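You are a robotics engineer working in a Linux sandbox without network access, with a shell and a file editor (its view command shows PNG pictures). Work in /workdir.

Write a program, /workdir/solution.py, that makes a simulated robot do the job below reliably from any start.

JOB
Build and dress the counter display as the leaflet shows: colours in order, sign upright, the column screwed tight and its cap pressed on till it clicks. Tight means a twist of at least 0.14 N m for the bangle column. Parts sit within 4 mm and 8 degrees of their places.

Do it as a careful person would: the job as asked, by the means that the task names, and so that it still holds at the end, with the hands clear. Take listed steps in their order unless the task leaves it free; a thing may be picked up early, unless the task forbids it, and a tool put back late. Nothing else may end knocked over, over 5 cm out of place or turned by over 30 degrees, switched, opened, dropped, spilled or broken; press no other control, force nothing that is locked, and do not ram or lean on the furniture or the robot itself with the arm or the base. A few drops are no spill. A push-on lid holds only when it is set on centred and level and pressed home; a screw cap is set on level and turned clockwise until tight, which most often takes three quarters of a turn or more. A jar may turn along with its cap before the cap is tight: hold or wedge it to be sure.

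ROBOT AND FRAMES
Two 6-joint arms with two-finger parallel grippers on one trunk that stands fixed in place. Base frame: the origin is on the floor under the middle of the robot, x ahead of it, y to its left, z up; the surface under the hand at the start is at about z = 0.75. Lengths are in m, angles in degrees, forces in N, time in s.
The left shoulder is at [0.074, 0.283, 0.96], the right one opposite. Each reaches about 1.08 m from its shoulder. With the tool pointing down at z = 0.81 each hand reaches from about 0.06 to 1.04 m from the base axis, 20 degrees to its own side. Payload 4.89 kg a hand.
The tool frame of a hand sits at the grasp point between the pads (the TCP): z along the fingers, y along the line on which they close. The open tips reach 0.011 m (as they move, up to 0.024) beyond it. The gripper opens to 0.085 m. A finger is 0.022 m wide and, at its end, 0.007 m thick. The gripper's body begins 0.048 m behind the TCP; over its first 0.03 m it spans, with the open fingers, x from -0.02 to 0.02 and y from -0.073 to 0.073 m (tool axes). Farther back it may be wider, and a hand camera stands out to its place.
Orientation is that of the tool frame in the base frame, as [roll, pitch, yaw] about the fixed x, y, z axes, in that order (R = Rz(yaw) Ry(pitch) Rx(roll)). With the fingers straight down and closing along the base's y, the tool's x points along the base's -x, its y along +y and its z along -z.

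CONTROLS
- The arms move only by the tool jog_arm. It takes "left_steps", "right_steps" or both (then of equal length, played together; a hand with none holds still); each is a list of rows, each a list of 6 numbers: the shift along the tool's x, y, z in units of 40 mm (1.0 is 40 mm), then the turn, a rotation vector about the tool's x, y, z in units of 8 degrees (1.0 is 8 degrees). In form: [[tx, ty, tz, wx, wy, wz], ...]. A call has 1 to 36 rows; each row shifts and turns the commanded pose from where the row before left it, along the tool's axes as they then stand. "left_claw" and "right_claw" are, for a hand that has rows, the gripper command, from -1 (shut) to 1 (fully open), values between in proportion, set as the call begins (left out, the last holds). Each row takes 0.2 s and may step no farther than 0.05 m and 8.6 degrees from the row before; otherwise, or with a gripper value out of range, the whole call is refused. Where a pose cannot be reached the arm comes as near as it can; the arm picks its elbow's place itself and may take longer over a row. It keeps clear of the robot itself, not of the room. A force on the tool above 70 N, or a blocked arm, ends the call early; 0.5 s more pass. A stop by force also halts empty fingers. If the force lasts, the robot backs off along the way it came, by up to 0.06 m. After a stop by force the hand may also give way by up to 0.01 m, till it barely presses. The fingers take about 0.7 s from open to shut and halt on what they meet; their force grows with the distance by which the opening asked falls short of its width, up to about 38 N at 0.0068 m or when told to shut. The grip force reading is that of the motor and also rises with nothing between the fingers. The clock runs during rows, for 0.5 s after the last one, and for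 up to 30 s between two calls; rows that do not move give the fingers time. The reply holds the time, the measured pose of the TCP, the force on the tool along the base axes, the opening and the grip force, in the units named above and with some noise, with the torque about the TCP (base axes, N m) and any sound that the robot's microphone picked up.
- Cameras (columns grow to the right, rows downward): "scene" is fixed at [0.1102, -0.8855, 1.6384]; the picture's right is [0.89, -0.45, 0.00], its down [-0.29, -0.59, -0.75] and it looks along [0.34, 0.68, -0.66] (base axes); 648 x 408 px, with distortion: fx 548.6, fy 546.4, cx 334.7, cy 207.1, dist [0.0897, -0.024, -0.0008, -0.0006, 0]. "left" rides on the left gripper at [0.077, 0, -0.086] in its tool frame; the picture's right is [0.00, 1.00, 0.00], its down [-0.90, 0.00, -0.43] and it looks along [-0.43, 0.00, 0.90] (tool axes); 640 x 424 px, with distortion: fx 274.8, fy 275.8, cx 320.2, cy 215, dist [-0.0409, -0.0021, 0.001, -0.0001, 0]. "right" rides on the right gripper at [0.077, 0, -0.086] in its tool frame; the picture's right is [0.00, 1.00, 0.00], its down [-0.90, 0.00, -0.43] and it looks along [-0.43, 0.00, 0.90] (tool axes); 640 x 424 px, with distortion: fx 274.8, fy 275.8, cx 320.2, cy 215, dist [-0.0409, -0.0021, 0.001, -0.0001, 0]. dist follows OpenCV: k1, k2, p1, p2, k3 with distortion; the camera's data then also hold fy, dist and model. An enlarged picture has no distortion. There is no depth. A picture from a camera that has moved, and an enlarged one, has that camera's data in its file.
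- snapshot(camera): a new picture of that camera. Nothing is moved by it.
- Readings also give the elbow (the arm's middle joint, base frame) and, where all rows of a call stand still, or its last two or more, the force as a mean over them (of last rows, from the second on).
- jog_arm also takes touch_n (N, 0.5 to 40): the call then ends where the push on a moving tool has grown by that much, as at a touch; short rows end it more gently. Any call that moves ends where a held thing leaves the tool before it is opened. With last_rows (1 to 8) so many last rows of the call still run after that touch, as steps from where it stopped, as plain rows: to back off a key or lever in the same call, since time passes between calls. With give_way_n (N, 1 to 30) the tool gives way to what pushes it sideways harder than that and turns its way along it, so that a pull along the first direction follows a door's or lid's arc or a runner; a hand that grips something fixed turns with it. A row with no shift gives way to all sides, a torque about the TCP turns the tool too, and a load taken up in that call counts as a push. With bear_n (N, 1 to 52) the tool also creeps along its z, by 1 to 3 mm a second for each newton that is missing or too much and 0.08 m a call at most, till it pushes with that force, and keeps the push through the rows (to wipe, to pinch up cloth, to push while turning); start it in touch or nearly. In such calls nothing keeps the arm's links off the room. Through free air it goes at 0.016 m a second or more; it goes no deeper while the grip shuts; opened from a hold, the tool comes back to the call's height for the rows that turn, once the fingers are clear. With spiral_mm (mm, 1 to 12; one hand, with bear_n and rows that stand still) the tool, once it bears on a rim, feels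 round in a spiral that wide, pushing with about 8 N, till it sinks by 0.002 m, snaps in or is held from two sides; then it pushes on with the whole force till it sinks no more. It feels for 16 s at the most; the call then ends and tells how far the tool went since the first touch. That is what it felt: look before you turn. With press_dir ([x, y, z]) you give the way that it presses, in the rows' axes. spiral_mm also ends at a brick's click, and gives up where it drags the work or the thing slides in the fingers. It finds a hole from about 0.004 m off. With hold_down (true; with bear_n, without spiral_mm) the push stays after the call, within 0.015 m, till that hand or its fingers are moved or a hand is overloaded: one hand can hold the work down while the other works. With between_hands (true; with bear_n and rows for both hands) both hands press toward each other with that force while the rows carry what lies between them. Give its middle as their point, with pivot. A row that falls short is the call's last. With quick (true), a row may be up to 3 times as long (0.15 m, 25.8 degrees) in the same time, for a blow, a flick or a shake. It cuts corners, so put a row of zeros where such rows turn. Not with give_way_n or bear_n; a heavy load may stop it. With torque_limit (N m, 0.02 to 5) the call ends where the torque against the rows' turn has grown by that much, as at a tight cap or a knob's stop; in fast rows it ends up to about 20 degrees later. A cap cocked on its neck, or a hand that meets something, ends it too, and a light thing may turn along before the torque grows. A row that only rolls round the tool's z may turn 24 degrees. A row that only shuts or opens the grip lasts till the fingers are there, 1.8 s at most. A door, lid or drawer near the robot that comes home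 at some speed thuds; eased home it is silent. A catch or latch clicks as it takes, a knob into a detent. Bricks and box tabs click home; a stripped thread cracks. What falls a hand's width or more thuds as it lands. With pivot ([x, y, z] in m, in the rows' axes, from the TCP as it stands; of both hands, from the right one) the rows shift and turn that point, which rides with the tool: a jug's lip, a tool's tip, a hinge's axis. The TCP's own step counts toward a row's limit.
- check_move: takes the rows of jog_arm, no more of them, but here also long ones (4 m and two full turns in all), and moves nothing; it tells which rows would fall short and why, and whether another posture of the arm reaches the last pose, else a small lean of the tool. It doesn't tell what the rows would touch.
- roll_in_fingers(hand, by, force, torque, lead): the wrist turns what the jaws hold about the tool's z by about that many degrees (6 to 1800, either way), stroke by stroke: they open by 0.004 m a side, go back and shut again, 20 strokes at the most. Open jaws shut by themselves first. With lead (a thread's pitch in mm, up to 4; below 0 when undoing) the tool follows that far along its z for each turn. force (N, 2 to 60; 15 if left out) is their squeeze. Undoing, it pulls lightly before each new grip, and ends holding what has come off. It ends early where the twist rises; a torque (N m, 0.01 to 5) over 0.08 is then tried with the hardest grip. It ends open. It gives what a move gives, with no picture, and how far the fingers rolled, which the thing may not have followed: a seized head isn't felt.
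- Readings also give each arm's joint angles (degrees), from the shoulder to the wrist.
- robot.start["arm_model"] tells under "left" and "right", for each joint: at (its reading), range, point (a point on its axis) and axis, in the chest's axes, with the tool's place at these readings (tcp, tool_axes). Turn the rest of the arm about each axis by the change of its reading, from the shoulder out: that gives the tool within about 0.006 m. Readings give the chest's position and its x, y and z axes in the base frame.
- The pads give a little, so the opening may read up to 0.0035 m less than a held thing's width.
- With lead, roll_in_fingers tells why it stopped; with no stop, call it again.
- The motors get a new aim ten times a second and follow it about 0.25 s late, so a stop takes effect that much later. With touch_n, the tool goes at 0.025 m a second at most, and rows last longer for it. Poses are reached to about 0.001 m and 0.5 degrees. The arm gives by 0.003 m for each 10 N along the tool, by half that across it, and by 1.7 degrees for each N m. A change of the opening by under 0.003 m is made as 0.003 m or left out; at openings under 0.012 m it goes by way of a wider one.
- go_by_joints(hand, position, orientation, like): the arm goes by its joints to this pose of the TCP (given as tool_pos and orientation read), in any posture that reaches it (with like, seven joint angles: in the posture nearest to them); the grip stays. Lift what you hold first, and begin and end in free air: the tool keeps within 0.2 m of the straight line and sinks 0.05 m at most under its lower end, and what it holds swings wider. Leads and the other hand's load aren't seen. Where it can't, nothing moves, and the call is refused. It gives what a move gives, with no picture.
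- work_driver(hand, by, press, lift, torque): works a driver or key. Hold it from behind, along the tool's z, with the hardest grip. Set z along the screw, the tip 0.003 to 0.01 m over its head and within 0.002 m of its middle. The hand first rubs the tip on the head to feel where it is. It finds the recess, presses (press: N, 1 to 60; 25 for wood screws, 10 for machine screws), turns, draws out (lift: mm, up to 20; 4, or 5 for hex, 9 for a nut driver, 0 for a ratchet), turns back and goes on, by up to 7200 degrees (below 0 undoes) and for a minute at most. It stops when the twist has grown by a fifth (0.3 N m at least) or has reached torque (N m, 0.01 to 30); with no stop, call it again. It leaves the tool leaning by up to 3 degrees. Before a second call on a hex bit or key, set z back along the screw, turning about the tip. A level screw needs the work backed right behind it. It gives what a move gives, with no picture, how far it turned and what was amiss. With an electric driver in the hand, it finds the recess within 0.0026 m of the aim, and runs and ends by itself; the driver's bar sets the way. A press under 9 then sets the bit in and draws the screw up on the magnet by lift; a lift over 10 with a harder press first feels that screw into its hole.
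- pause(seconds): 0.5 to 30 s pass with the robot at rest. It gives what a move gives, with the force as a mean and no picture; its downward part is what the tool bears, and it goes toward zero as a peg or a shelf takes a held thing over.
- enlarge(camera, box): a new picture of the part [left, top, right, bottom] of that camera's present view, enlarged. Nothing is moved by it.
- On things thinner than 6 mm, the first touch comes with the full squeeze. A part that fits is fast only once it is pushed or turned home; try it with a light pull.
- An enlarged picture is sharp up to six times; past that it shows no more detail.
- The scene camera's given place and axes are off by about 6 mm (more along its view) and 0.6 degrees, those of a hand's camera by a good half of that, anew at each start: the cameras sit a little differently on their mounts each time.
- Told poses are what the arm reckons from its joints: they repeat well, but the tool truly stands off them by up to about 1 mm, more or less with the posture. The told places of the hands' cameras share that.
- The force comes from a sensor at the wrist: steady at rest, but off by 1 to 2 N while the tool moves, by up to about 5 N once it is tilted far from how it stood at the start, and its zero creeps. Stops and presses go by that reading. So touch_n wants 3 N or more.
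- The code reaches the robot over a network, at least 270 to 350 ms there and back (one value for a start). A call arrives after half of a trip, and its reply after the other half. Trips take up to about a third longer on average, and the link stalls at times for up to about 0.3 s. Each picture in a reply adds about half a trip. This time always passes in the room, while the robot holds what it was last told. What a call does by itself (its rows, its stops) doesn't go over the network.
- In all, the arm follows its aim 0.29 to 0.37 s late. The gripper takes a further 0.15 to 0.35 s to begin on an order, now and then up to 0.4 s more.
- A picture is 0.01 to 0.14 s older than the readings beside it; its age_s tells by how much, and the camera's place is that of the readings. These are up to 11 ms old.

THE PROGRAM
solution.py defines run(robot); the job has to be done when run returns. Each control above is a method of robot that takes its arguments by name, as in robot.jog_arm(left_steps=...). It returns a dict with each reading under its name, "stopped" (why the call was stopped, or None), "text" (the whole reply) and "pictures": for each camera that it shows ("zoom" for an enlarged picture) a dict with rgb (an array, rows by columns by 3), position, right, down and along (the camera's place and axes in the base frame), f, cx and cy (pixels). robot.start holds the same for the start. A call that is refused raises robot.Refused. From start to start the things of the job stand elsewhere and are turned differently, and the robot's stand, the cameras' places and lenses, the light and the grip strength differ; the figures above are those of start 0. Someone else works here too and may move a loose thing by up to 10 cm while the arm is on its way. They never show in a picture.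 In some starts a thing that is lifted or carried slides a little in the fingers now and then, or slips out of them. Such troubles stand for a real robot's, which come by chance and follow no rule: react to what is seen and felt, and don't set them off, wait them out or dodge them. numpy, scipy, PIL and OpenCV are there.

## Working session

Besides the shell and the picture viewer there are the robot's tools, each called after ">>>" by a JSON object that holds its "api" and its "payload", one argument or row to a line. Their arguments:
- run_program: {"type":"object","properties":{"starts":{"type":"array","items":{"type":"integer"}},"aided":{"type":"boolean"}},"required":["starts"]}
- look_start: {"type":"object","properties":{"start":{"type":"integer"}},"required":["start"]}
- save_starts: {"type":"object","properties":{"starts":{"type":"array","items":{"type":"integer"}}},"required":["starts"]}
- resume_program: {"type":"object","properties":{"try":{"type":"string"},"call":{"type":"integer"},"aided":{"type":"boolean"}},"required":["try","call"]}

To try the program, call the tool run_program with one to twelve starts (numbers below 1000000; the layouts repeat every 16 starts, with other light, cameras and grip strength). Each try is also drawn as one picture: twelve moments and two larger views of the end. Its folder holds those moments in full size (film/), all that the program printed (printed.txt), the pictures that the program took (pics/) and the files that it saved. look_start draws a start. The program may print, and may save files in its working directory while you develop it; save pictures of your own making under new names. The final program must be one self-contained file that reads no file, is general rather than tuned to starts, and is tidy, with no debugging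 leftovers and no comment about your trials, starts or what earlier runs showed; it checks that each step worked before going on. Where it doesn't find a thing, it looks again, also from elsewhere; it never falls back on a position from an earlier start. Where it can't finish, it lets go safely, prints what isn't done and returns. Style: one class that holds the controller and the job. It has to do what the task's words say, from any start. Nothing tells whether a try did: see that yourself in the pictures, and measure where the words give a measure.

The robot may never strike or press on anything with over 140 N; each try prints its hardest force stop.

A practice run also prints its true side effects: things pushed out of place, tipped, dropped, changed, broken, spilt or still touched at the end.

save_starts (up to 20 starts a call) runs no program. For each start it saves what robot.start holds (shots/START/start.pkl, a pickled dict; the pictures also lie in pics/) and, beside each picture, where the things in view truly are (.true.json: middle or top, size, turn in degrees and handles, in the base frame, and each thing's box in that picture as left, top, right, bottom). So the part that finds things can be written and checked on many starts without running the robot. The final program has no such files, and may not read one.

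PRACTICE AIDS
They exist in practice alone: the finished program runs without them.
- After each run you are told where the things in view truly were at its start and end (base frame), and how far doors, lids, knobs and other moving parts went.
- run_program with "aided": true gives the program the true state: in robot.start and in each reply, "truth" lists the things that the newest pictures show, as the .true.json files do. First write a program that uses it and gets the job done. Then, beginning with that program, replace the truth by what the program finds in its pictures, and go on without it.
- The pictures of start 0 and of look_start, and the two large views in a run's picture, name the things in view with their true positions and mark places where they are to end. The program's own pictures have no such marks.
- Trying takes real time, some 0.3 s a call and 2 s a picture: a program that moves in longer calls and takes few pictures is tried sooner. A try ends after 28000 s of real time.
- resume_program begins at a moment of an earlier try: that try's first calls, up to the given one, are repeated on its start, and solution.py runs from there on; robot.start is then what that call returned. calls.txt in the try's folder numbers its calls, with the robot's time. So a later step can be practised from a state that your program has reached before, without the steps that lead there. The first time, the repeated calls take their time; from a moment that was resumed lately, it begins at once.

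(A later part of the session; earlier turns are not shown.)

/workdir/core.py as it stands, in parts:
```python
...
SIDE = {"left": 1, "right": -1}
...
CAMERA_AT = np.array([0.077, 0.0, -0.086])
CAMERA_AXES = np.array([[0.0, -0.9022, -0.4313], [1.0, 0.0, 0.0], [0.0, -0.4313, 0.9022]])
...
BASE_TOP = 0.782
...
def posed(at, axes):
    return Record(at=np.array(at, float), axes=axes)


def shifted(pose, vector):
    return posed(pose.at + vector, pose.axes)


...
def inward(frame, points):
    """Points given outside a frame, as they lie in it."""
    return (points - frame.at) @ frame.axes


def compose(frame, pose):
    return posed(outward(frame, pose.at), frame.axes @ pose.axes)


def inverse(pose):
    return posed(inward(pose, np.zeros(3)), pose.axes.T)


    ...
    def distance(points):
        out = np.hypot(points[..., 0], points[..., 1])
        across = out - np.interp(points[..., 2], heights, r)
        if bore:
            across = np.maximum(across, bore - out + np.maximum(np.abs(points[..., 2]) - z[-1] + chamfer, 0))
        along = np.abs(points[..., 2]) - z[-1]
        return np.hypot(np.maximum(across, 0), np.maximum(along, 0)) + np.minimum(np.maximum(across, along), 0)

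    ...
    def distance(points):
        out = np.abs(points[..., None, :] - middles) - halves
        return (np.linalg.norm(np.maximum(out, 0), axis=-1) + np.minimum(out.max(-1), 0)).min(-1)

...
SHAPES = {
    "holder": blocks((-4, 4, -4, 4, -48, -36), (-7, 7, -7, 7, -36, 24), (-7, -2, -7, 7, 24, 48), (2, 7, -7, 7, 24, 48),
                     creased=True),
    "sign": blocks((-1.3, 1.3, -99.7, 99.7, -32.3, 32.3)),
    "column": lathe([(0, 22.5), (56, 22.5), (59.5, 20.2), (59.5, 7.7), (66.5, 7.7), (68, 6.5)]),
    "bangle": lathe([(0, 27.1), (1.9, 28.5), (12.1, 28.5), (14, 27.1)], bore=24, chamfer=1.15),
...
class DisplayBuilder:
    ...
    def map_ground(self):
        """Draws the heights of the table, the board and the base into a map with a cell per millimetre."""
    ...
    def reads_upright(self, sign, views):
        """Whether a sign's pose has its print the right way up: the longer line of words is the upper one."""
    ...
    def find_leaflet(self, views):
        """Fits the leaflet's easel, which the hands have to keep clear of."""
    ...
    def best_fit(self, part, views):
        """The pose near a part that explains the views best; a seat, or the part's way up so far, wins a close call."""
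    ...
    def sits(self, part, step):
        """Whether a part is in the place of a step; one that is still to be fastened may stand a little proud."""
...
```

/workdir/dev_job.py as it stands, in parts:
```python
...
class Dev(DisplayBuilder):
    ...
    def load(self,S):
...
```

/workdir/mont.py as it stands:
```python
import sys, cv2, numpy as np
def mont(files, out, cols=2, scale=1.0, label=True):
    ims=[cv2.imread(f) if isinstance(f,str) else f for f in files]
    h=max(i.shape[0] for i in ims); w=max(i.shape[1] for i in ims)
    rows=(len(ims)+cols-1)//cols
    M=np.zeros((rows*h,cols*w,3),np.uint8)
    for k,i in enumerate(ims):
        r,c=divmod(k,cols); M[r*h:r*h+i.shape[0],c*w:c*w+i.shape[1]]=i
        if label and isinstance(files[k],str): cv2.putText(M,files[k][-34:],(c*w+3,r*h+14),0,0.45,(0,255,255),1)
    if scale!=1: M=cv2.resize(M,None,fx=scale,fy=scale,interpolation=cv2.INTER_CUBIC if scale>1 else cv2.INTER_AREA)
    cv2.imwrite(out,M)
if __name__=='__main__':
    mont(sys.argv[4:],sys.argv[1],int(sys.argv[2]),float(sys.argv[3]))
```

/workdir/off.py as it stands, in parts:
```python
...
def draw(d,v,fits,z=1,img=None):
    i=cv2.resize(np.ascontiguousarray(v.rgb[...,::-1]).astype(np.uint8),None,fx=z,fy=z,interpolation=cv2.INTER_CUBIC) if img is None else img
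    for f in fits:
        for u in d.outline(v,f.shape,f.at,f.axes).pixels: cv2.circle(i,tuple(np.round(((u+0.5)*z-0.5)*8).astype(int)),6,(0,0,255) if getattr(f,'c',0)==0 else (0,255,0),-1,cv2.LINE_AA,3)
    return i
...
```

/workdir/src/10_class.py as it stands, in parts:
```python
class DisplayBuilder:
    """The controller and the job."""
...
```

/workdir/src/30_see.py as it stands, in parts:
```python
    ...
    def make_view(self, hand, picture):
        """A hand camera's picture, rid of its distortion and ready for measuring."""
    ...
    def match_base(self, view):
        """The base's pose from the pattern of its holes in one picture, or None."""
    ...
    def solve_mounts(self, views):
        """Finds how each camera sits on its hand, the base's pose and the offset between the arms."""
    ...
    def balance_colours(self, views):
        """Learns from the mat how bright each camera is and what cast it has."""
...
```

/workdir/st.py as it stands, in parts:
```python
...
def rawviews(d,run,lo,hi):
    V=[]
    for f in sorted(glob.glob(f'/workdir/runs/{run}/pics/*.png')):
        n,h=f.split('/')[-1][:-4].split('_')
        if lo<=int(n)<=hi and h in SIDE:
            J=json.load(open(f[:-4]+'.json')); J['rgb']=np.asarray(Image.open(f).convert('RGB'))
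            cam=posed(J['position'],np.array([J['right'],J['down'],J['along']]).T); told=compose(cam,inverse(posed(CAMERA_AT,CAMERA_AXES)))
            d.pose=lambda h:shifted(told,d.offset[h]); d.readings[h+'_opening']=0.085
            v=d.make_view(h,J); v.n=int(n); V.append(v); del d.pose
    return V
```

>>> {"api": "run_program", "payload": {
  "starts": [106,107,108,109,110,111]
}}

```text
start 106: the program ran to its end; ended at 3335 s after 1271 calls; force stops 0; side effects: none; picture: runs/039_start106/film.png
truly, at the start (base frame, m): short ring post middle [0.712, 0.242, 0.788], turned 111.0 degrees; resin ring middle [0.45, 0.306, 0.767], turned -116.0 degrees; medium ring post middle [0.665, 0.201, 0.797], turned -90.0 degrees; resin ring middle [0.4, 0.328, 0.767], turned 54.0 degrees; tall ring post middle [0.572, 0.186, 0.802], turned 101.0 degrees; resin ring middle [0.496, 0.314, 0.767], turned -15.0 degrees; medium ring post middle [0.707, 0.285, 0.795], turned 106.0 degrees; resin ring middle [0.449, 0.156, 0.767], turned 151.0 degrees; short ring post middle [0.721, 0.148, 0.776], turned -10.0 degrees; resin ring middle [0.631, 0.376, 0.763], turned 48.0 degrees; sign holder middle [0.61, 0.32, 0.812], turned -90.0 degrees; sign holder middle [0.61, 0.26, 0.812], turned -90.0 degrees; display sign middle [0.445, 0.0, 0.794], turned -90.0 degrees; small resin bangle middle [0.533, -0.384, 0.765], turned -141.0 degrees; small resin bangle middle [0.401, -0.226, 0.769], turned -92.0 degrees; small resin bangle middle [0.43, -0.34, 0.769], turned -155.0 degrees
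truly, at the end (base frame, m): short ring post middle [0.556, -0.051, 0.796], turned 34.0 degrees; resin ring middle [0.554, 0.126, 0.801], turned -163.0 degrees; medium ring post middle [0.555, 0.081, 0.803], turned -131.0 degrees; resin ring middle [0.554, 0.082, 0.815], turned 3.0 degrees; tall ring post middle [0.555, 0.037, 0.81], turned 51.0 degrees; resin ring middle [0.554, 0.037, 0.829], turned -13.0 degrees; medium ring post middle [0.556, -0.007, 0.803], turned 64.0 degrees; resin ring middle [0.555, -0.006, 0.815], turned 105.0 degrees; short ring post middle [0.555, 0.125, 0.796], turned 25.0 degrees; resin ring middle [0.556, -0.051, 0.801], turned -120.0 degrees; sign holder middle [0.641, -0.041, 0.818], turned -89.0 degrees; sign holder middle [0.641, 0.115, 0.818], turned -89.0 degrees; display sign middle [0.641, 0.038, 0.876], turned -90.0 degrees; small resin bangle middle [0.601, -0.106, 0.789], turned -54.0 degrees; small resin bangle middle [0.602, -0.107, 0.803], turned -90.0 degrees; small resin bangle middle [0.602, -0.107, 0.817], turned -161.0 degrees
The display is built and dressed.

start 107: the program ran to its end; ended at 1906 s after 757 calls; force stops 0; side effects: none; picture: runs/039_start107/film.png
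truly, at the start (base frame, m): short ring post middle [0.713, 0.295, 0.776], turned -123.0 degrees; resin ring middle [0.493, 0.403, 0.767], turned 31.0 degrees; medium ring post middle [0.703, 0.219, 0.761], turned -83.0 degrees; resin ring middle [0.324, 0.155, 0.755], turned 6.0 degrees; tall ring post middle [0.511, 0.236, 0.802], turned 34.0 degrees; resin ring middle [0.448, 0.4, 0.767], turned -95.0 degrees; medium ring post middle [0.655, 0.311, 0.795], turned 48.0 degrees; resin ring middle [0.331, 0.043, 0.755], turned 57.0 degrees; short ring post middle [0.652, 0.062, 0.788], turned -126.0 degrees; resin ring middle [0.387, 0.372, 0.767], turned 165.0 degrees; sign holder middle [0.56, 0.37, 0.812], turned -90.0 degrees; sign holder middle [0.56, 0.31, 0.812], turned -90.0 degrees; display sign middle [0.395, 0.05, 0.794], turned -90.0 degrees; small resin bangle middle [0.458, -0.304, 0.769], turned -140.0 degrees; small resin bangle middle [0.331, -0.187, 0.765], turned -164.0 degrees; small resin bangle middle [0.357, -0.332, 0.764], turned 2.0 degrees
truly, at the end (base frame, m): short ring post middle [0.505, -0.001, 0.796], turned -136.0 degrees; resin ring middle [0.506, 0.175, 0.801], turned 78.0 degrees; medium ring post middle [0.506, 0.043, 0.803], turned -131.0 degrees; resin ring middle [0.505, 0.132, 0.815], turned 46.0 degrees; tall ring post middle [0.505, 0.087, 0.81], turned 72.0 degrees; resin ring middle [0.506, 0.087, 0.829], turned -97.0 degrees; medium ring post middle [0.506, 0.131, 0.803], turned 98.0 degrees; resin ring middle [0.505, 0.043, 0.815], turned 98.0 degrees; short ring post middle [0.506, 0.175, 0.796], turned 43.0 degrees; resin ring middle [0.504, -0.002, 0.801], turned 115.0 degrees; sign holder middle [0.591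, 0.009, 0.818], turned -90.0 degrees; sign holder middle [0.591, 0.165, 0.818], turned -90.0 degrees; display sign middle [0.591, 0.087, 0.876], turned -90.0 degrees; small resin bangle middle [0.551, -0.056, 0.789], turned -144.0 degrees; small resin bangle middle [0.551, -0.057, 0.803], turned -167.0 degrees; small resin bangle middle [0.551, -0.056, 0.817], turned -63.0 degrees
The display is built and dressed.

start 108: the program ran to its end; ended at 1835 s after 731 calls; force stops 0; side effects: none; picture: runs/039_start108/film.png
truly, at the start (base frame, m): short ring post middle [0.715, 0.237, 0.79], turned -90.0 degrees; resin ring middle [0.492, 0.296, 0.767], turned 88.0 degrees; medium ring post middle [0.752, -0.146, 0.795], turned -60.0 degrees; resin ring middle [0.549, 0.318, 0.767], turned 101.0 degrees; tall ring post middle [0.537, 0.202, 0.802], turned 66.0 degrees; resin ring middle [0.617, 0.241, 0.767], turned -9.0 degrees; medium ring post middle [0.771, 0.231, 0.783], turned -132.0 degrees; resin ring middle [0.431, -0.048, 0.755], turned 95.0 degrees; short ring post middle [0.829, 0.18, 0.762], turned -87.0 degrees; resin ring middle [0.531, 0.134, 0.767], turned -72.0 degrees; sign holder middle [0.66, 0.27, 0.812], turned -90.0 degrees; sign holder middle [0.66, 0.21, 0.812], turned -90.0 degrees; display sign middle [0.495, -0.05, 0.794], turned -90.0 degrees; small resin bangle middle [0.601, -0.423, 0.768], turned -5.0 degrees; small resin bangle middle [0.452, -0.264, 0.769], turned 44.0 degrees; small resin bangle middle [0.521, -0.434, 0.765], turned 80.0 degrees
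truly, at the end (base frame, m): short ring post middle [0.606, 0.076, 0.796], turned -92.0 degrees; resin ring middle [0.605, 0.076, 0.801], turned 47.0 degrees; medium ring post middle [0.605, 0.032, 0.803], turned -111.0 degrees; resin ring middle [0.605, 0.032, 0.815], turned 49.0 degrees; tall ring post middle [0.606, -0.013, 0.81], turned 24.0 degrees; resin ring middle [0.605, -0.013, 0.829], turned -9.0 degrees; medium ring post middle [0.606, -0.056, 0.803], turned -174.0 degrees; resin ring middle [0.605, -0.055, 0.815], turned 49.0 degrees; short ring post middle [0.605, -0.1, 0.796], turned -123.0 degrees; resin ring middle [0.606, -0.101, 0.801], turned -121.0 degrees; sign holder middle [0.691, -0.09, 0.818], turned -90.0 degrees; sign holder middle [0.691, 0.066, 0.818], turned -90.0 degrees; display sign middle [0.691, -0.012, 0.876], turned -90.0 degrees; small resin bangle middle [0.651, -0.156, 0.789], turned -67.0 degrees; small resin bangle middle [0.652, -0.157, 0.803], turned 41.0 degrees; small resin bangle middle [0.652, -0.157, 0.817], turned 168.0 degrees
The display is built and dressed.

start 109: the program ran to its end; ended at 1985 s after 770 calls; force stops 0; side effects: none; picture: runs/039_start109/film.png
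truly, at the start (base frame, m): short ring post middle [0.75, 0.202, 0.776], turned -19.0 degrees; resin ring middle [0.413, 0.077, 0.767], turned 85.0 degrees; medium ring post middle [0.701, 0.013, 0.795], turned 51.0 degrees; resin ring middle [0.397, -0.026, 0.767], turned -107.0 degrees; tall ring post middle [0.688, 0.339, 0.79], turned 132.0 degrees; resin ring middle [0.438, 0.31, 0.767], turned -48.0 degrees; medium ring post middle [0.764, 0.248, 0.761], turned 89.0 degrees; resin ring middle [0.484, 0.076, 0.767], turned 93.0 degrees; short ring post middle [0.705, 0.065, 0.788], turned 139.0 degrees; resin ring middle [0.38, 0.248, 0.755], turned 119.0 degrees; sign holder middle [0.61, 0.27, 0.812], turned -90.0 degrees; sign holder middle [0.61, 0.21, 0.812], turned -90.0 degrees; display sign middle [0.445, -0.05, 0.794], turned -90.0 degrees; small resin bangle middle [0.506, -0.429, 0.766], turned -60.0 degrees; small resin bangle middle [0.426, -0.273, 0.769], turned 10.0 degrees; small resin bangle middle [0.588, -0.279, 0.769], turned 143.0 degrees
truly, at the end (base frame, m): short ring post middle [0.555, -0.1, 0.796], turned -77.0 degrees; resin ring middle [0.555, 0.076, 0.801], turned 46.0 degrees; medium ring post middle [0.555, 0.032, 0.803], turned 143.0 degrees; resin ring middle [0.554, 0.032, 0.815], turned -149.0 degrees; tall ring post middle [0.555, -0.012, 0.81], turned 95.0 degrees; resin ring middle [0.554, -0.012, 0.829], turned -54.0 degrees; medium ring post middle [0.555, -0.056, 0.803], turned -56.0 degrees; resin ring middle [0.554, -0.056, 0.815], turned 50.0 degrees; short ring post middle [0.555, 0.076, 0.796], turned -95.0 degrees; resin ring middle [0.554, -0.099, 0.801], turned 53.0 degrees; sign holder middle [0.64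, -0.091, 0.818], turned -90.0 degrees; sign holder middle [0.641, 0.065, 0.818], turned -90.0 degrees; display sign middle [0.641, -0.012, 0.876], turned -90.0 degrees; small resin bangle middle [0.601, -0.157, 0.789], turned 31.0 degrees; small resin bangle middle [0.6, -0.157, 0.803], turned 16.0 degrees; small resin bangle middle [0.601, -0.156, 0.817], turned 141.0 degrees
The display is built and dressed.

start 110: the program ran to its end; ended at 2107 s after 833 calls; force stops 0; side effects: none; picture: runs/039_start110/film.png
truly, at the start (base frame, m): short ring post middle [0.693, 0.201, 0.776], turned 19.0 degrees; resin ring middle [0.388, 0.299, 0.767], turned -78.0 degrees; medium ring post middle [0.654, 0.082, 0.795], turned -92.0 degrees; resin ring middle [0.346, 0.13, 0.767], turned 138.0 degrees; tall ring post middle [0.338, 0.198, 0.79], turned -24.0 degrees; resin ring middle [0.486, 0.21, 0.767], turned 3.0 degrees; medium ring post middle [0.703, 0.012, 0.771], turned -116.0 degrees; resin ring middle [0.44, 0.119, 0.767], turned -71.0 degrees; short ring post middle [0.56, 0.151, 0.79], turned -90.0 degrees; resin ring middle [0.363, 0.026, 0.767], turned -2.0 degrees; sign holder middle [0.56, 0.27, 0.812], turned -90.0 degrees; sign holder middle [0.56, 0.21, 0.812], turned -90.0 degrees; display sign middle [0.395, -0.05, 0.794], turned -90.0 degrees; small resin bangle middle [0.486, -0.437, 0.764], turned -59.0 degrees; small resin bangle middle [0.329, -0.24, 0.765], turned -131.0 degrees; small resin bangle middle [0.429, -0.342, 0.769], turned 8.0 degrees
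truly, at the end (base frame, m): short ring post middle [0.505, -0.1, 0.796], turned -1.0 degrees; resin ring middle [0.504, 0.076, 0.801], turned -118.0 degrees; medium ring post middle [0.505, 0.032, 0.803], turned -100.0 degrees; resin ring middle [0.504, 0.032, 0.815], turned 95.0 degrees; tall ring post middle [0.505, -0.012, 0.81], turned -66.0 degrees; resin ring middle [0.505, -0.012, 0.829], turned 8.0 degrees; medium ring post middle [0.505, -0.056, 0.803], turned -169.0 degrees; resin ring middle [0.505, -0.056, 0.815], turned -116.0 degrees; short ring post middle [0.505, 0.076, 0.796], turned -92.0 degrees; resin ring middle [0.506, -0.099, 0.801], turned -50.0 degrees; sign holder middle [0.59, -0.091, 0.818], turned -90.0 degrees; sign holder middle [0.59, 0.066, 0.818], turned -90.0 degrees; display sign middle [0.59, -0.014, 0.876], turned -90.0 degrees; small resin bangle middle [0.551, -0.156, 0.789], turned 30.0 degrees; small resin bangle middle [0.551, -0.156, 0.803], turned -140.0 degrees; small resin bangle middle [0.55, -0.156, 0.817], turned 3.0 degrees
The display is built and dressed.

start 111: the program ran to its end; ended at 2045 s after 777 calls; force stops 0; side effects: none; picture: runs/039_start111/film.png
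truly, at the start (base frame, m): short ring post middle [0.73, 0.081, 0.761], turned -84.0 degrees; resin ring middle [0.433, 0.183, 0.767], turned -29.0 degrees; medium ring post middle [0.721, 0.139, 0.761], turned 93.0 degrees; resin ring middle [0.335, 0.009, 0.761], turned 105.0 degrees; tall ring post middle [0.512, 0.291, 0.802], turned 80.0 degrees; resin ring middle [0.658, 0.36, 0.767], turned 83.0 degrees; medium ring post middle [0.699, 0.293, 0.783], turned 48.0 degrees; resin ring middle [0.421, 0.39, 0.767], turned -152.0 degrees; short ring post middle [0.671, 0.237, 0.776], turned 7.0 degrees; resin ring middle [0.622, 0.439, 0.755], turned -67.0 degrees; sign holder middle [0.56, 0.37, 0.812], turned -90.0 degrees; sign holder middle [0.56, 0.31, 0.812], turned -90.0 degrees; display sign middle [0.395, 0.05, 0.794], turned -90.0 degrees; small resin bangle middle [0.501, -0.187, 0.769], turned 30.0 degrees; small resin bangle middle [0.44, -0.28, 0.769], turned -170.0 degrees; small resin bangle middle [0.347, -0.123, 0.769], turned -71.0 degrees
truly, at the end (base frame, m): short ring post middle [0.504, 0.0, 0.796], turned -152.0 degrees; resin ring middle [0.505, 0.177, 0.801], turned 12.0 degrees; medium ring post middle [0.504, 0.044, 0.803], turned 63.0 degrees; resin ring middle [0.504, 0.133, 0.815], turned 152.0 degrees; tall ring post middle [0.504, 0.088, 0.81], turned 128.0 degrees; resin ring middle [0.503, 0.088, 0.829], turned 82.0 degrees; medium ring post middle [0.504, 0.132, 0.803], turned 95.0 degrees; resin ring middle [0.503, 0.044, 0.815], turned -108.0 degrees; short ring post middle [0.505, 0.177, 0.796], turned -6.0 degrees; resin ring middle [0.503, 0.001, 0.801], turned 159.0 degrees; sign holder middle [0.589, 0.01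, 0.818], turned -91.0 degrees; sign holder middle [0.59, 0.166, 0.818], turned -90.0 degrees; display sign middle [0.59, 0.088, 0.876], turned -91.0 degrees; small resin bangle middle [0.549, -0.056, 0.789], turned 24.0 degrees; small resin bangle middle [0.549, -0.055, 0.803], turned -165.0 degrees; small resin bangle middle [0.55, -0.056, 0.817], turned -79.0 degrees
The display is built and dressed.
```

```bash
cd /workdir; cmp solution.py final_v2.py.txt && echo "solution.py is final_v2"; python3 endpics.py 039; for s in 106 107 108 109 110 111; do echo -n "$s: "; cat runs/039_start$s/printed.txt | tr '\n' ' '; echo; done; awk '{print $4}' runs/039_start106/calls.txt | sort | uniq -c; head -c 900 runs/039_start106/pics/$(ls runs/039_start106/pics | grep json | sed -n 50p)
```

```text
solution.py is final_v2
106: The display is built and dressed. 
107: The display is built and dressed. 
108: The display is built and dressed. 
109: The display is built and dressed. 
110: The display is built and dressed. 
111: The display is built and dressed. 
    273 enlarge
    798 jog_arm
    200 snapshot
{"position": [0.5527, 0.0012, 1.0775], "right": [-0.002, 1.0, 0.0001], "down": [0.9905, 0.0021, 0.1373], "along": [0.1373, 0.0004, -0.9905], "f": 274.8, "cx": 320.2, "cy": 215.0, "fy": 275.8, "dist": [-0.0409, -0.0021, 0.001, -0.0001, 0], "model": "radial", "age_s": 0.025}
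```

View /workdir/runs/039_start106/film.png

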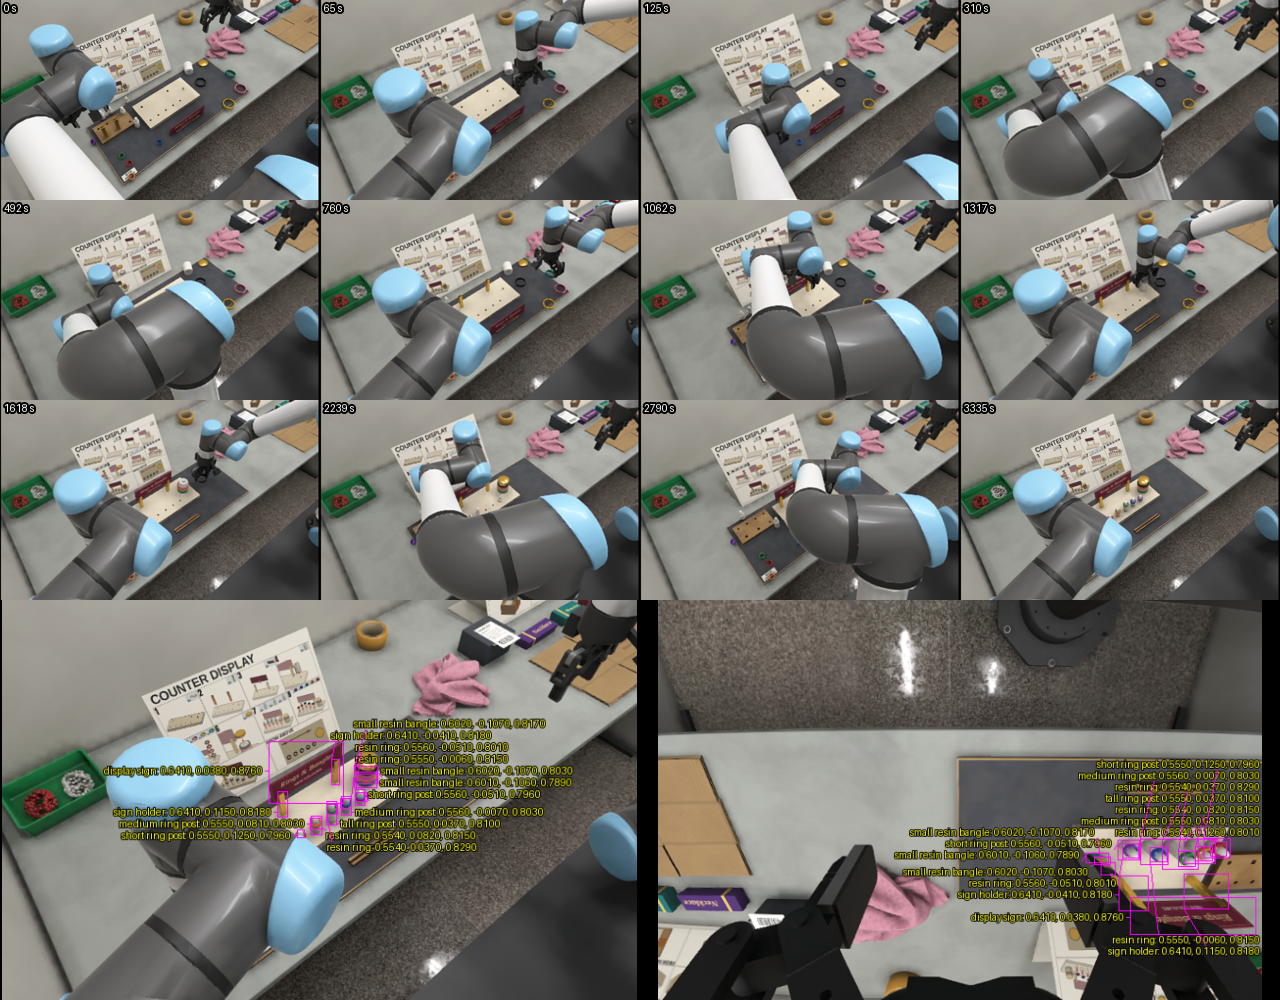

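View /workdir/v/a.png

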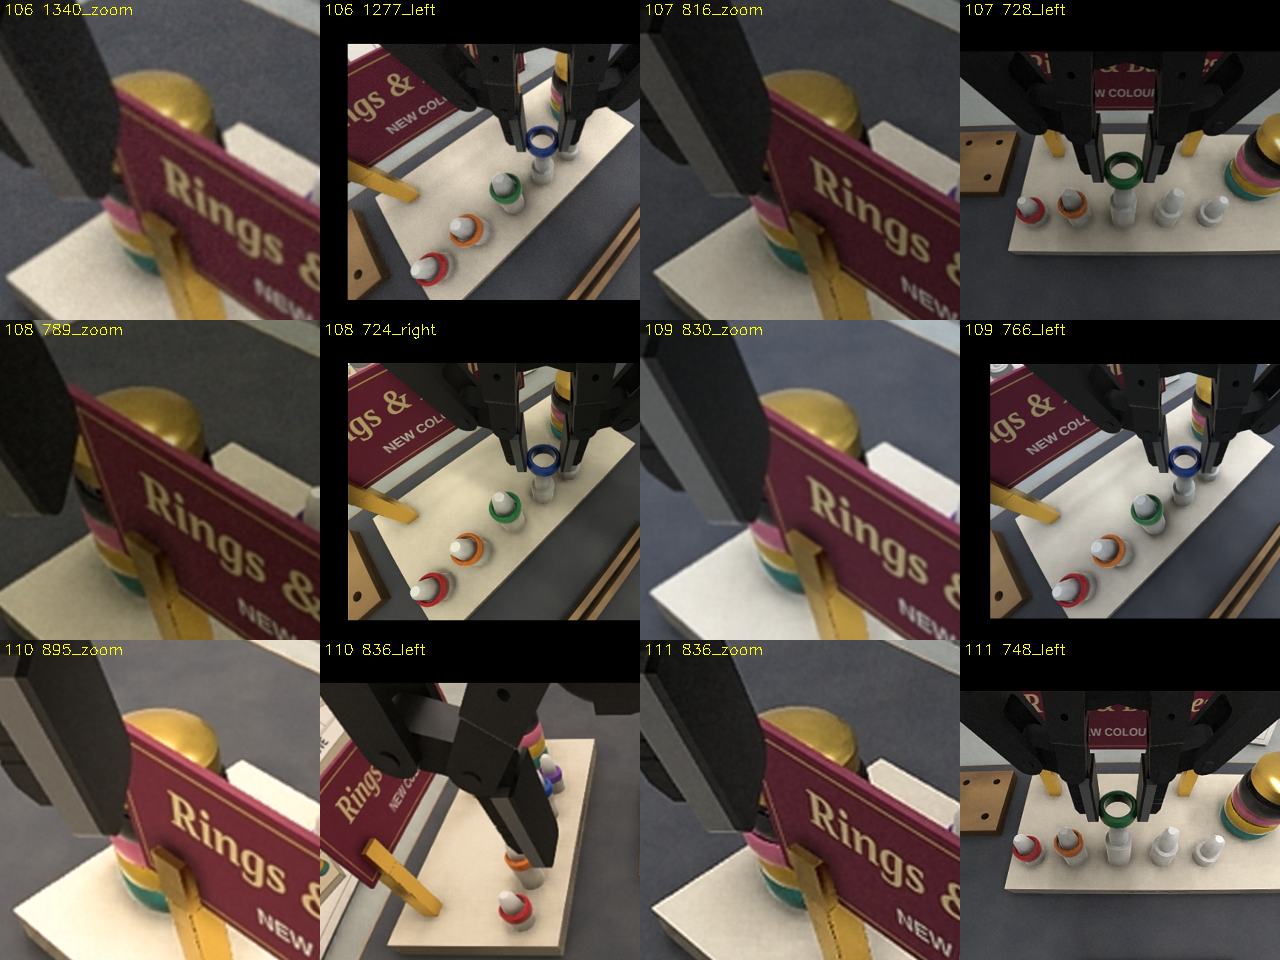

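```bash
cd /workdir; cat > resurv.py <<'E'
# resurv.py NNN.. : stretches of plain snapshots (surveys) after the first one; montage of the pictures just before -> v/b.png
import sys,glob,cv2
from mont import mont
I=[]
for r in sorted(x for n in sys.argv[1:] for x in glob.glob(f'/workdir/runs/{n}_start*')):
    C=[l.split() for l in open(r+'/calls.txt') if l[0].isdigit()]; pics=[(int(c[0]),c[3],c[1]) for c in C if c[3] in('snapshot','enlarge')]
    F=sorted(glob.glob(r+'/pics/*.png'),key=lambda f:int(f.split('/')[-1].split('_')[0])); F=[f for f in F if not f.split('/')[-1].startswith('000_')]
    runs=[];k=0
    while k<len(pics):
        j=k
        while j<len(pics) and pics[j][1]=='snapshot': j+=1
        if j-k>=4 and k>0: runs.append((k,j-k))
        k=j+1
    print(r.split('/')[-1],len(pics),len(F),[(pics[k][0],pics[k][2],n) for k,n in runs])
    for k,n in runs:
        if n>=15:
            for f in F[k-2:k+1]:
                i=cv2.resize(cv2.imread(f),(320,212))[::-1,::-1].copy(); cv2.putText(i,r[-3:]+' '+f.split('/')[-1][:-4],(3,14),0,.5,(0,255,255),1); I.append(i)
if I: mont(I,'/workdir/v/b.png',6,0.8)
E
python3 resurv.py 037 039
```

```text
037_start100 241 241 []
037_start101 256 256 [(241, '577.6', 24)]
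037_start102 220 220 []
037_start103 220 220 []
037_start104 223 223 []
037_start105 225 225 []
039_start106 473 473 [(121, '318.5', 23), (251, '673.4', 25), (751, '1993.8', 24), (850, '2256.0', 23), (984, '2607.6', 24)]
039_start107 224 224 []
039_start108 222 222 []
039_start109 232 232 []
039_start110 273 273 [(733, '1873.1', 23)]
039_start111 231 231 []
```

View /workdir/v/b.png

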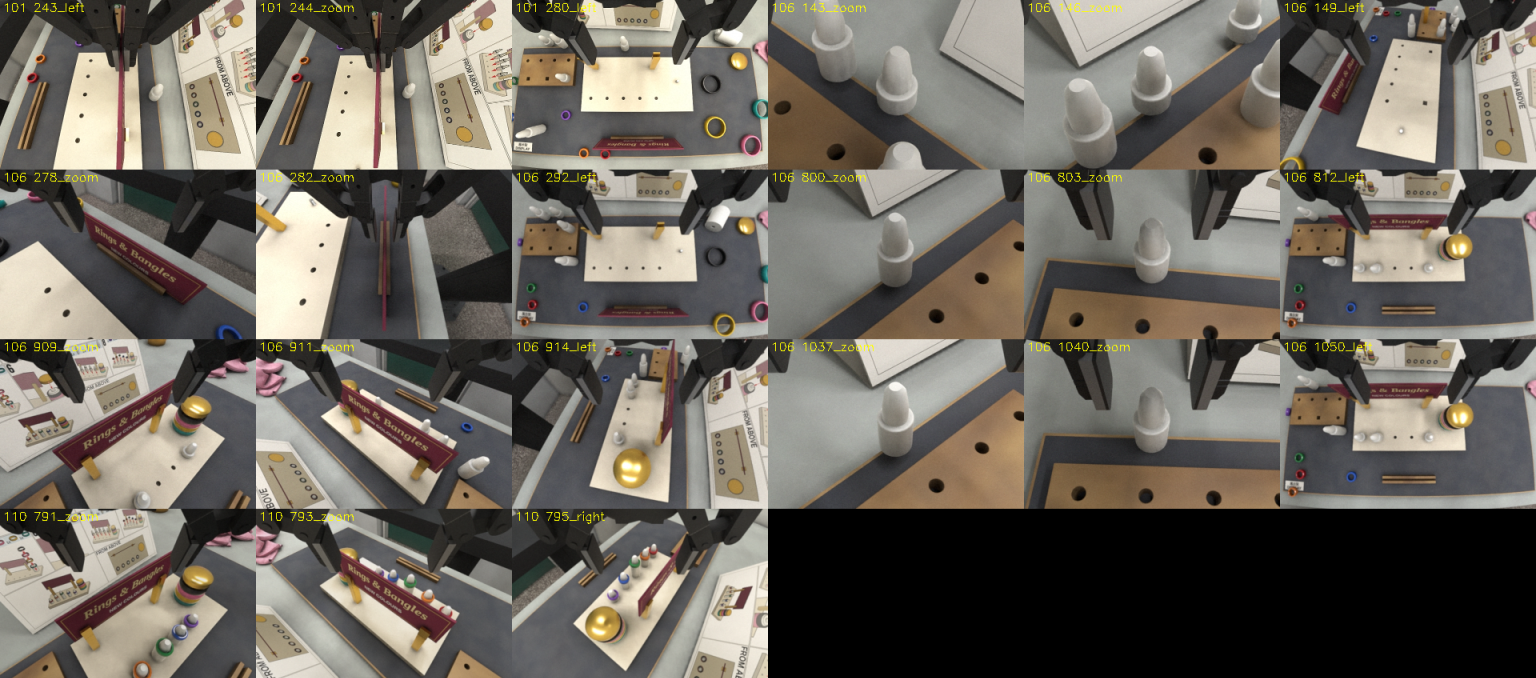

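```bash
cd /workdir; p(){ awk -v a=$2 -v b=$3 '$1>=a&&$1<=b{printf "%s:%s(%.1f) ",$1,substr($4,1,3),$2-t} {t=$2}' runs/$1/calls.txt; echo; echo; }; p 039_start106 238 252; p 039_start106 738 752; p 039_start106 971 985; p 039_start106 896 972; p 039_start110 778 833; p 037_start101 195 242; ls runs/039_start106/pics | grep png | sort -n | awk -F_ '$1>=960&&$1<=1050' | tr '\n' ' '
```

```text
238:enl(0.5) 239:jog(2.7) 240:jog(5.0) 241:enl(0.5) 242:jog(2.7) 243:jog(2.6) 244:jog(2.1) 245:jog(4.6) 246:jog(2.4) 247:jog(2.1) 248:jog(2.6) 249:jog(1.6) 250:jog(6.2) 251:sna(0.4) 252:jog(4.2) 

738:jog(4.7) 739:enl(0.4) 740:jog(1.8) 741:jog(4.4) 742:enl(0.4) 743:jog(2.7) 744:jog(2.8) 745:jog(2.8) 746:jog(5.3) 747:jog(2.0) 748:jog(2.7) 749:jog(1.5) 750:jog(4.5) 751:sna(0.5) 752:jog(4.6) 

971:enl(0.3) 972:jog(1.8) 973:jog(4.5) 974:enl(0.5) 975:jog(2.7) 976:jog(2.9) 977:jog(2.3) 978:jog(4.7) 979:jog(1.9) 980:jog(2.0) 981:jog(2.7) 982:jog(1.9) 983:jog(5.2) 984:sna(0.4) 985:jog(4.6) 

896:sna(0.4) 897:jog(3.0) 898:sna(0.4) 899:jog(35.4) 900:jog(3.1) 901:enl(0.3) 902:jog(5.0) 903:enl(0.3) 904:jog(4.9) 905:enl(0.5) 906:jog(4.7) 907:enl(0.5) 908:jog(4.7) 909:enl(0.5) 910:jog(4.6) 911:enl(0.5) 912:jog(4.8) 913:enl(0.4) 914:jog(4.7) 915:enl(0.3) 916:jog(4.8) 917:enl(0.4) 918:jog(4.8) 919:enl(0.3) 920:jog(4.5) 921:enl(0.3) 922:jog(3.9) 923:enl(0.4) 924:jog(4.4) 925:enl(0.4) 926:jog(4.8) 927:enl(0.3) 928:jog(5.3) 929:enl(0.4) 930:jog(4.0) 931:enl(0.4) 932:jog(4.4) 933:enl(0.4) 934:jog(4.8) 935:enl(0.3) 936:jog(7.4) 937:enl(0.4) 938:jog(4.7) 939:enl(0.4) 940:jog(7.3) 941:enl(0.4) 942:jog(4.0) 943:enl(0.3) 944:jog(4.4) 945:enl(0.4) 946:jog(6.1) 947:enl(0.3) 948:jog(2.8) 949:jog(2.8) 950:jog(2.1) 951:jog(4.6) 952:jog(1.8) 953:sna(0.4) 954:enl(0.6) 955:jog(2.3) 956:jog(4.5) 957:jog(2.0) 958:jog(2.0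) 959:jog(2.7) 960:jog(5.7) 961:sna(0.4) 962:jog(3.4) 963:enl(0.5) 964:jog(3.8) 965:enl(0.5) 966:jog(4.3) 967:enl(0.5) 968:jog(8.2) 969:enl(0.4) 970:jog(4.7) 971:enl(0.3) 972:jog(1.8) 

778:jog(2.8) 779:sna(0.4) 780:jog(25.6) 781:enl(0.4) 782:jog(3.8) 783:enl(0.4) 784:jog(3.9) 785:enl(0.4) 786:jog(3.8) 787:enl(0.3) 788:jog(4.0) 789:enl(0.3) 790:jog(3.8) 791:enl(0.4) 792:jog(3.9) 793:enl(0.4) 794:jog(3.8) 795:enl(0.3) 796:jog(4.0) 797:enl(0.3) 798:jog(3.8) 799:enl(0.4) 800:jog(3.9) 801:enl(0.4) 802:jog(3.8) 803:enl(0.3) 804:jog(4.3) 805:enl(0.3) 806:jog(7.9) 807:enl(0.4) 808:jog(3.8) 809:enl(0.4) 810:jog(3.9) 811:enl(0.3) 812:jog(3.9) 813:enl(0.3) 814:jog(4.0) 815:enl(0.3) 816:jog(3.9) 817:enl(0.3) 818:jog(4.0) 819:enl(0.3) 820:jog(3.9) 821:enl(0.3) 822:jog(3.9) 823:enl(0.3) 824:jog(3.9) 825:enl(0.3) 826:jog(3.9) 827:enl(0.3) 828:jog(3.9) 829:enl(0.3) 830:jog(4.3) 831:enl(0.3) 832:jog(6.5) 833:jog(1.2) 

195:jog(1.8) 196:jog(1.8) 197:jog(1.8) 198:jog(1.8) 199:jog(1.8) 200:jog(1.9) 201:jog(17.6) 202:jog(1.7) 203:jog(3.0) 204:jog(1.6) 205:jog(1.6) 206:sna(0.3) 207:enl(0.7) 208:jog(2.2) 209:jog(1.9) 210:jog(1.8) 211:jog(1.9) 212:jog(1.8) 213:jog(1.9) 214:jog(1.7) 215:jog(2.0) 216:jog(1.7) 217:jog(2.0) 218:jog(1.8) 219:jog(1.9) 220:jog(1.8) 221:jog(1.9) 222:jog(1.9) 223:jog(1.9) 224:jog(1.8) 225:jog(1.9) 226:jog(1.8) 227:jog(1.9) 228:jog(1.8) 229:jog(1.9) 230:jog(1.8) 231:jog(1.9) 232:jog(1.8) 233:jog(1.9) 234:jog(17.6) 235:jog(1.8) 236:jog(3.0) 237:jog(12.5) 238:jog(2.0) 239:jog(2.6) 240:jog(5.4) 241:sna(0.4) 242:jog(4.4) 

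960_right.png 962_right.png 966_zoom.png 968_zoom.png 970_zoom.png 972_zoom.png 974_zoom.png 976_zoom.png 978_zoom.png 980_zoom.png 982_zoom.png 984_zoom.png 986_zoom.png 988_zoom.png 990_zoom.png 992_zoom.png 994_zoom.png 996_zoom.png 998_zoom.png 1000_zoom.png 1002_zoom.png 1004_zoom.png 1006_zoom.png 1008_zoom.png 1010_zoom.png 1012_zoom.png 1019_left.png 1020_zoom.png 1027_left.png 1029_zoom.png 1031_zoom.png 1033_zoom.png 1035_zoom.png 1037_zoom.png 1040_zoom.png 1050_left.png 
```

```bash
cd /workdir; export OMP_NUM_THREADS=1 OPENBLAS_NUM_THREADS=1; cat > raw.py <<'E'
# rebuilds the calibration of an unaided run from its pictures
from st import *
def rview(d,f,hand=None):
    J=json.load(open(f[:-4]+'.json')); J['rgb']=np.asarray(Image.open(f).convert('RGB'))
    cam=posed(J['position'],np.array([J['right'],J['down'],J['along']]).T); u,_,w=np.linalg.svd(cam.axes); cam.axes=u@w
    told=compose(cam,inverse(posed(CAMERA_AT,CAMERA_AXES))); d.pose=lambda h:shifted(told,d.offset[h]); d.readings[hand+'_opening']=0.085
    v=d.make_view(hand,J); del d.pose; v.f=f; return v
def files(run): return [f for f in sorted(glob.glob(f'/workdir/runs/{run}/pics/*.png'),key=lambda f:int(f.split('/')[-1].split('_')[0])) if not f.split('/')[-1].startswith('000_')]
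num=lambda f:int(f.split('/')[-1].split('_')[0]); who=lambda f:f.split('_')[-1][:-4]
def rawstate(run):
    d=DisplayBuilder(NS(start=pickle.load(open(f"/workdir/shots/{int(run.split('start')[1])%16}/start.pkl",'rb')))); F=files(run)
    V=[rview(d,f,who(f)) for f in F[:11]]; d.base=d.match_base(V[0]); d.base.at[2]=BASE_TOP
    d.board=NS(at=d.base.at,axes=d.base.axes,shape=SHAPES['board']); assert d.solve_mounts(V[1:])
    d.board.at,d.board.axes=d.base.at,d.base.axes; d.map_ground(); d.balance_colours(V[1:]); d.leaflet=d.find_leaflet(V[1:]); return d,F
def built(d,n):
    d.parts=[]
    for s in d.steps[:n]:
        s.part=NS(**vars(compose(d.base,s.place)),shape=SHAPES[s.kind],kind=s.kind,colour=s.colour,placed=True,score=1); d.parts.append(s.part)
def zooms(d,F,ns,part):
    V=[]
    for n in ns:
        k=[num(f) for f in F].index(n); hand=next(who(f) for f in F[k::-1] if who(f) in SIDE); v=rview(d,F[k],hand); sight=np.linspace(part.at,v.at,20)
        v.screens=[t for t in [d.base,d.board]+d.parts if t is not part and t.shape.distance(inward(t,sight)).min()<max(part.shape.size)/2+0.01]; V.append(v)
    return V
E
cat > t_sr.py <<'E'
from raw import *
run,n=sys.argv[1],int(sys.argv[2]); d,F=rawstate(run); built(d,n); sign=d.steps[2].part; I=[]
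d.note=lambda *a:print('   ',*a)
for first in map(int,sys.argv[3:]):
    k=[num(f) for f in F].index(first); ns=[num(f) for f in F[k:k+3]]; V=zooms(d,F,ns,sign); b=d.best_fit(sign,V)
    print(run,ns,V[0].hand,round(b.score,2),'upright',d.reads_upright(b,V),'sits',d.sits(b,d.steps[2])); I+=[draw(d,v,[b]) for v in V]
mont(I[:6],f'v/{run}.png',3,.75)
E
ls runs/039_start106/pics | grep png | sort -n | awk -F_ '$1>=862&&$1<=914' | tr '\n' ' '; echo; ls runs/039_start110/pics | grep png | sort -n | awk -F_ '$1>=780' | tr '\n' ' '; echo
(python3 t_sr.py 039_start106 12 907 966 972 1006 > /tmp/a1.txt 2>&1 & python3 t_sr.py 039_start110 19 789 > /tmp/a2.txt 2>&1; wait); cat /tmp/a1.txt /tmp/a2.txt | cut -c1-200
```

```text
862_right.png 866_zoom.png 868_zoom.png 870_zoom.png 872_zoom.png 874_zoom.png 876_zoom.png 878_zoom.png 880_zoom.png 882_zoom.png 884_zoom.png 886_zoom.png 888_zoom.png 890_zoom.png 892_zoom.png 894_zoom.png 896_zoom.png 898_zoom.png 900_zoom.png 902_zoom.png 904_zoom.png 906_zoom.png 909_zoom.png 911_zoom.png 914_left.png 
780_zoom.png 782_zoom.png 784_zoom.png 787_zoom.png 789_zoom.png 791_zoom.png 793_zoom.png 795_right.png 797_right.png 799_right.png 801_right.png 803_right.png 805_right.png 807_right.png 809_right.png 811_right.png 813_right.png 815_right.png 818_right.png 820_right.png 823_left.png 825_left.png 827_left.png 829_left.png 831_left.png 834_left.png 836_left.png 838_left.png 840_left.png 842_left.png 844_zoom.png 846_zoom.png 848_zoom.png 850_zoom.png 852_zoom.png 854_zoom.png 856_zoom.png 858_zoom.png 860_zoom.png 862_zoom.png 864_zoom.png 866_zoom.png 868_zoom.png 870_zoom.png 873_zoom.png 875_zoom.png 877_zoom.png 879_zoom.png 881_zoom.png 883_zoom.png 885_zoom.png 887_zoom.png 889_zoom.png 891_zoom.png 893_zoom.png 895_zoom.png 
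Traceback (most recent call last):
  File "/workdir/t_sr.py", line 5, in <module>
    k=[num(f) for f in F].index(first); ns=[num(f) for f in F[k:k+3]]; V=zooms(d,F,ns,sign); b=d.best_fit(sign,V)
ValueError: 907 is not in list
    fits [0.65, 0.79, 0.23, 0.44, 0.58, 0.28]
    ink 0.499
    off [-0.1 -1.5 -0.1] 0.0
039_start110 [789, 791, 793] right 0.66 upright True sits True
```

```bash
cd /workdir; export OMP_NUM_THREADS=1 OPENBLAS_NUM_THREADS=1; python3 t_sr.py 039_start106 12 906 966 1006 1029 2>&1 | cut -c1-200; python3 - <<'E'
import cv2,glob
from mont import mont
I=[]
for n in list(range(866,908,2))+[909,911]+list(range(966,1014,2))+[1020]:
    i=cv2.resize(cv2.imread(f'runs/039_start106/pics/{n}_zoom.png'),(192,127),interpolation=cv2.INTER_AREA)[::-1,::-1].copy(); cv2.putText(i,str(n),(3,14),0,.5,(0,255,255),2); I.append(i)
mont(I,'v/b.png',8,1)
E
```

```text
    fits [0.31, 0.29, 0.29, 0.25, 0.29, 0.25, 0.14, 0.3, 0.22, 0.16, 0.28, 0.2, 0.18, 0.17, 0.17, 0.32, 0.37, 0.19, 0.32, 0.37, 0.19]
    ink 0.452
    off [-0.7 -1.   0.9] 1.4
039_start106 [906, 909, 911] right 0.38 upright True sits True
    fits [0.0, 0.0, 0.0, 0.0, 0.0, 0.0, 0.0, 0.0, 0.0, 0.0, 0.0, 0.0, 0.0, 0.0, 0.0, 0.0, 0.0, 0.0, 0.0, 0.0, 0.0]
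    ink 0.0
    off [0. 0. 0.] 0.0
039_start106 [966, 968, 970] right 0.0 upright True sits True
    fits [0.17, 0.16, 0.33, 0.27, 0.3, 0.28, 0.16, 0.16, 0.24, 0.17, 0.27, 0.19, 0.15, 0.3, 0.15, 0.17, 0.3, 0.27, 0.27, 0.27, 0.21]
    ink 0.384
    off [-0.1 -2.   0. ] 0.0
039_start106 [1006, 1008, 1010] right 0.27 upright True sits True
    fits [0.67, 0.78, 0.52, 0.78, 0.52, 0.41]
    ink 0.526
    off [0.7 0.6 0. ] 0.0
039_start106 [1029, 1031, 1033] left 0.65 upright True sits True
```

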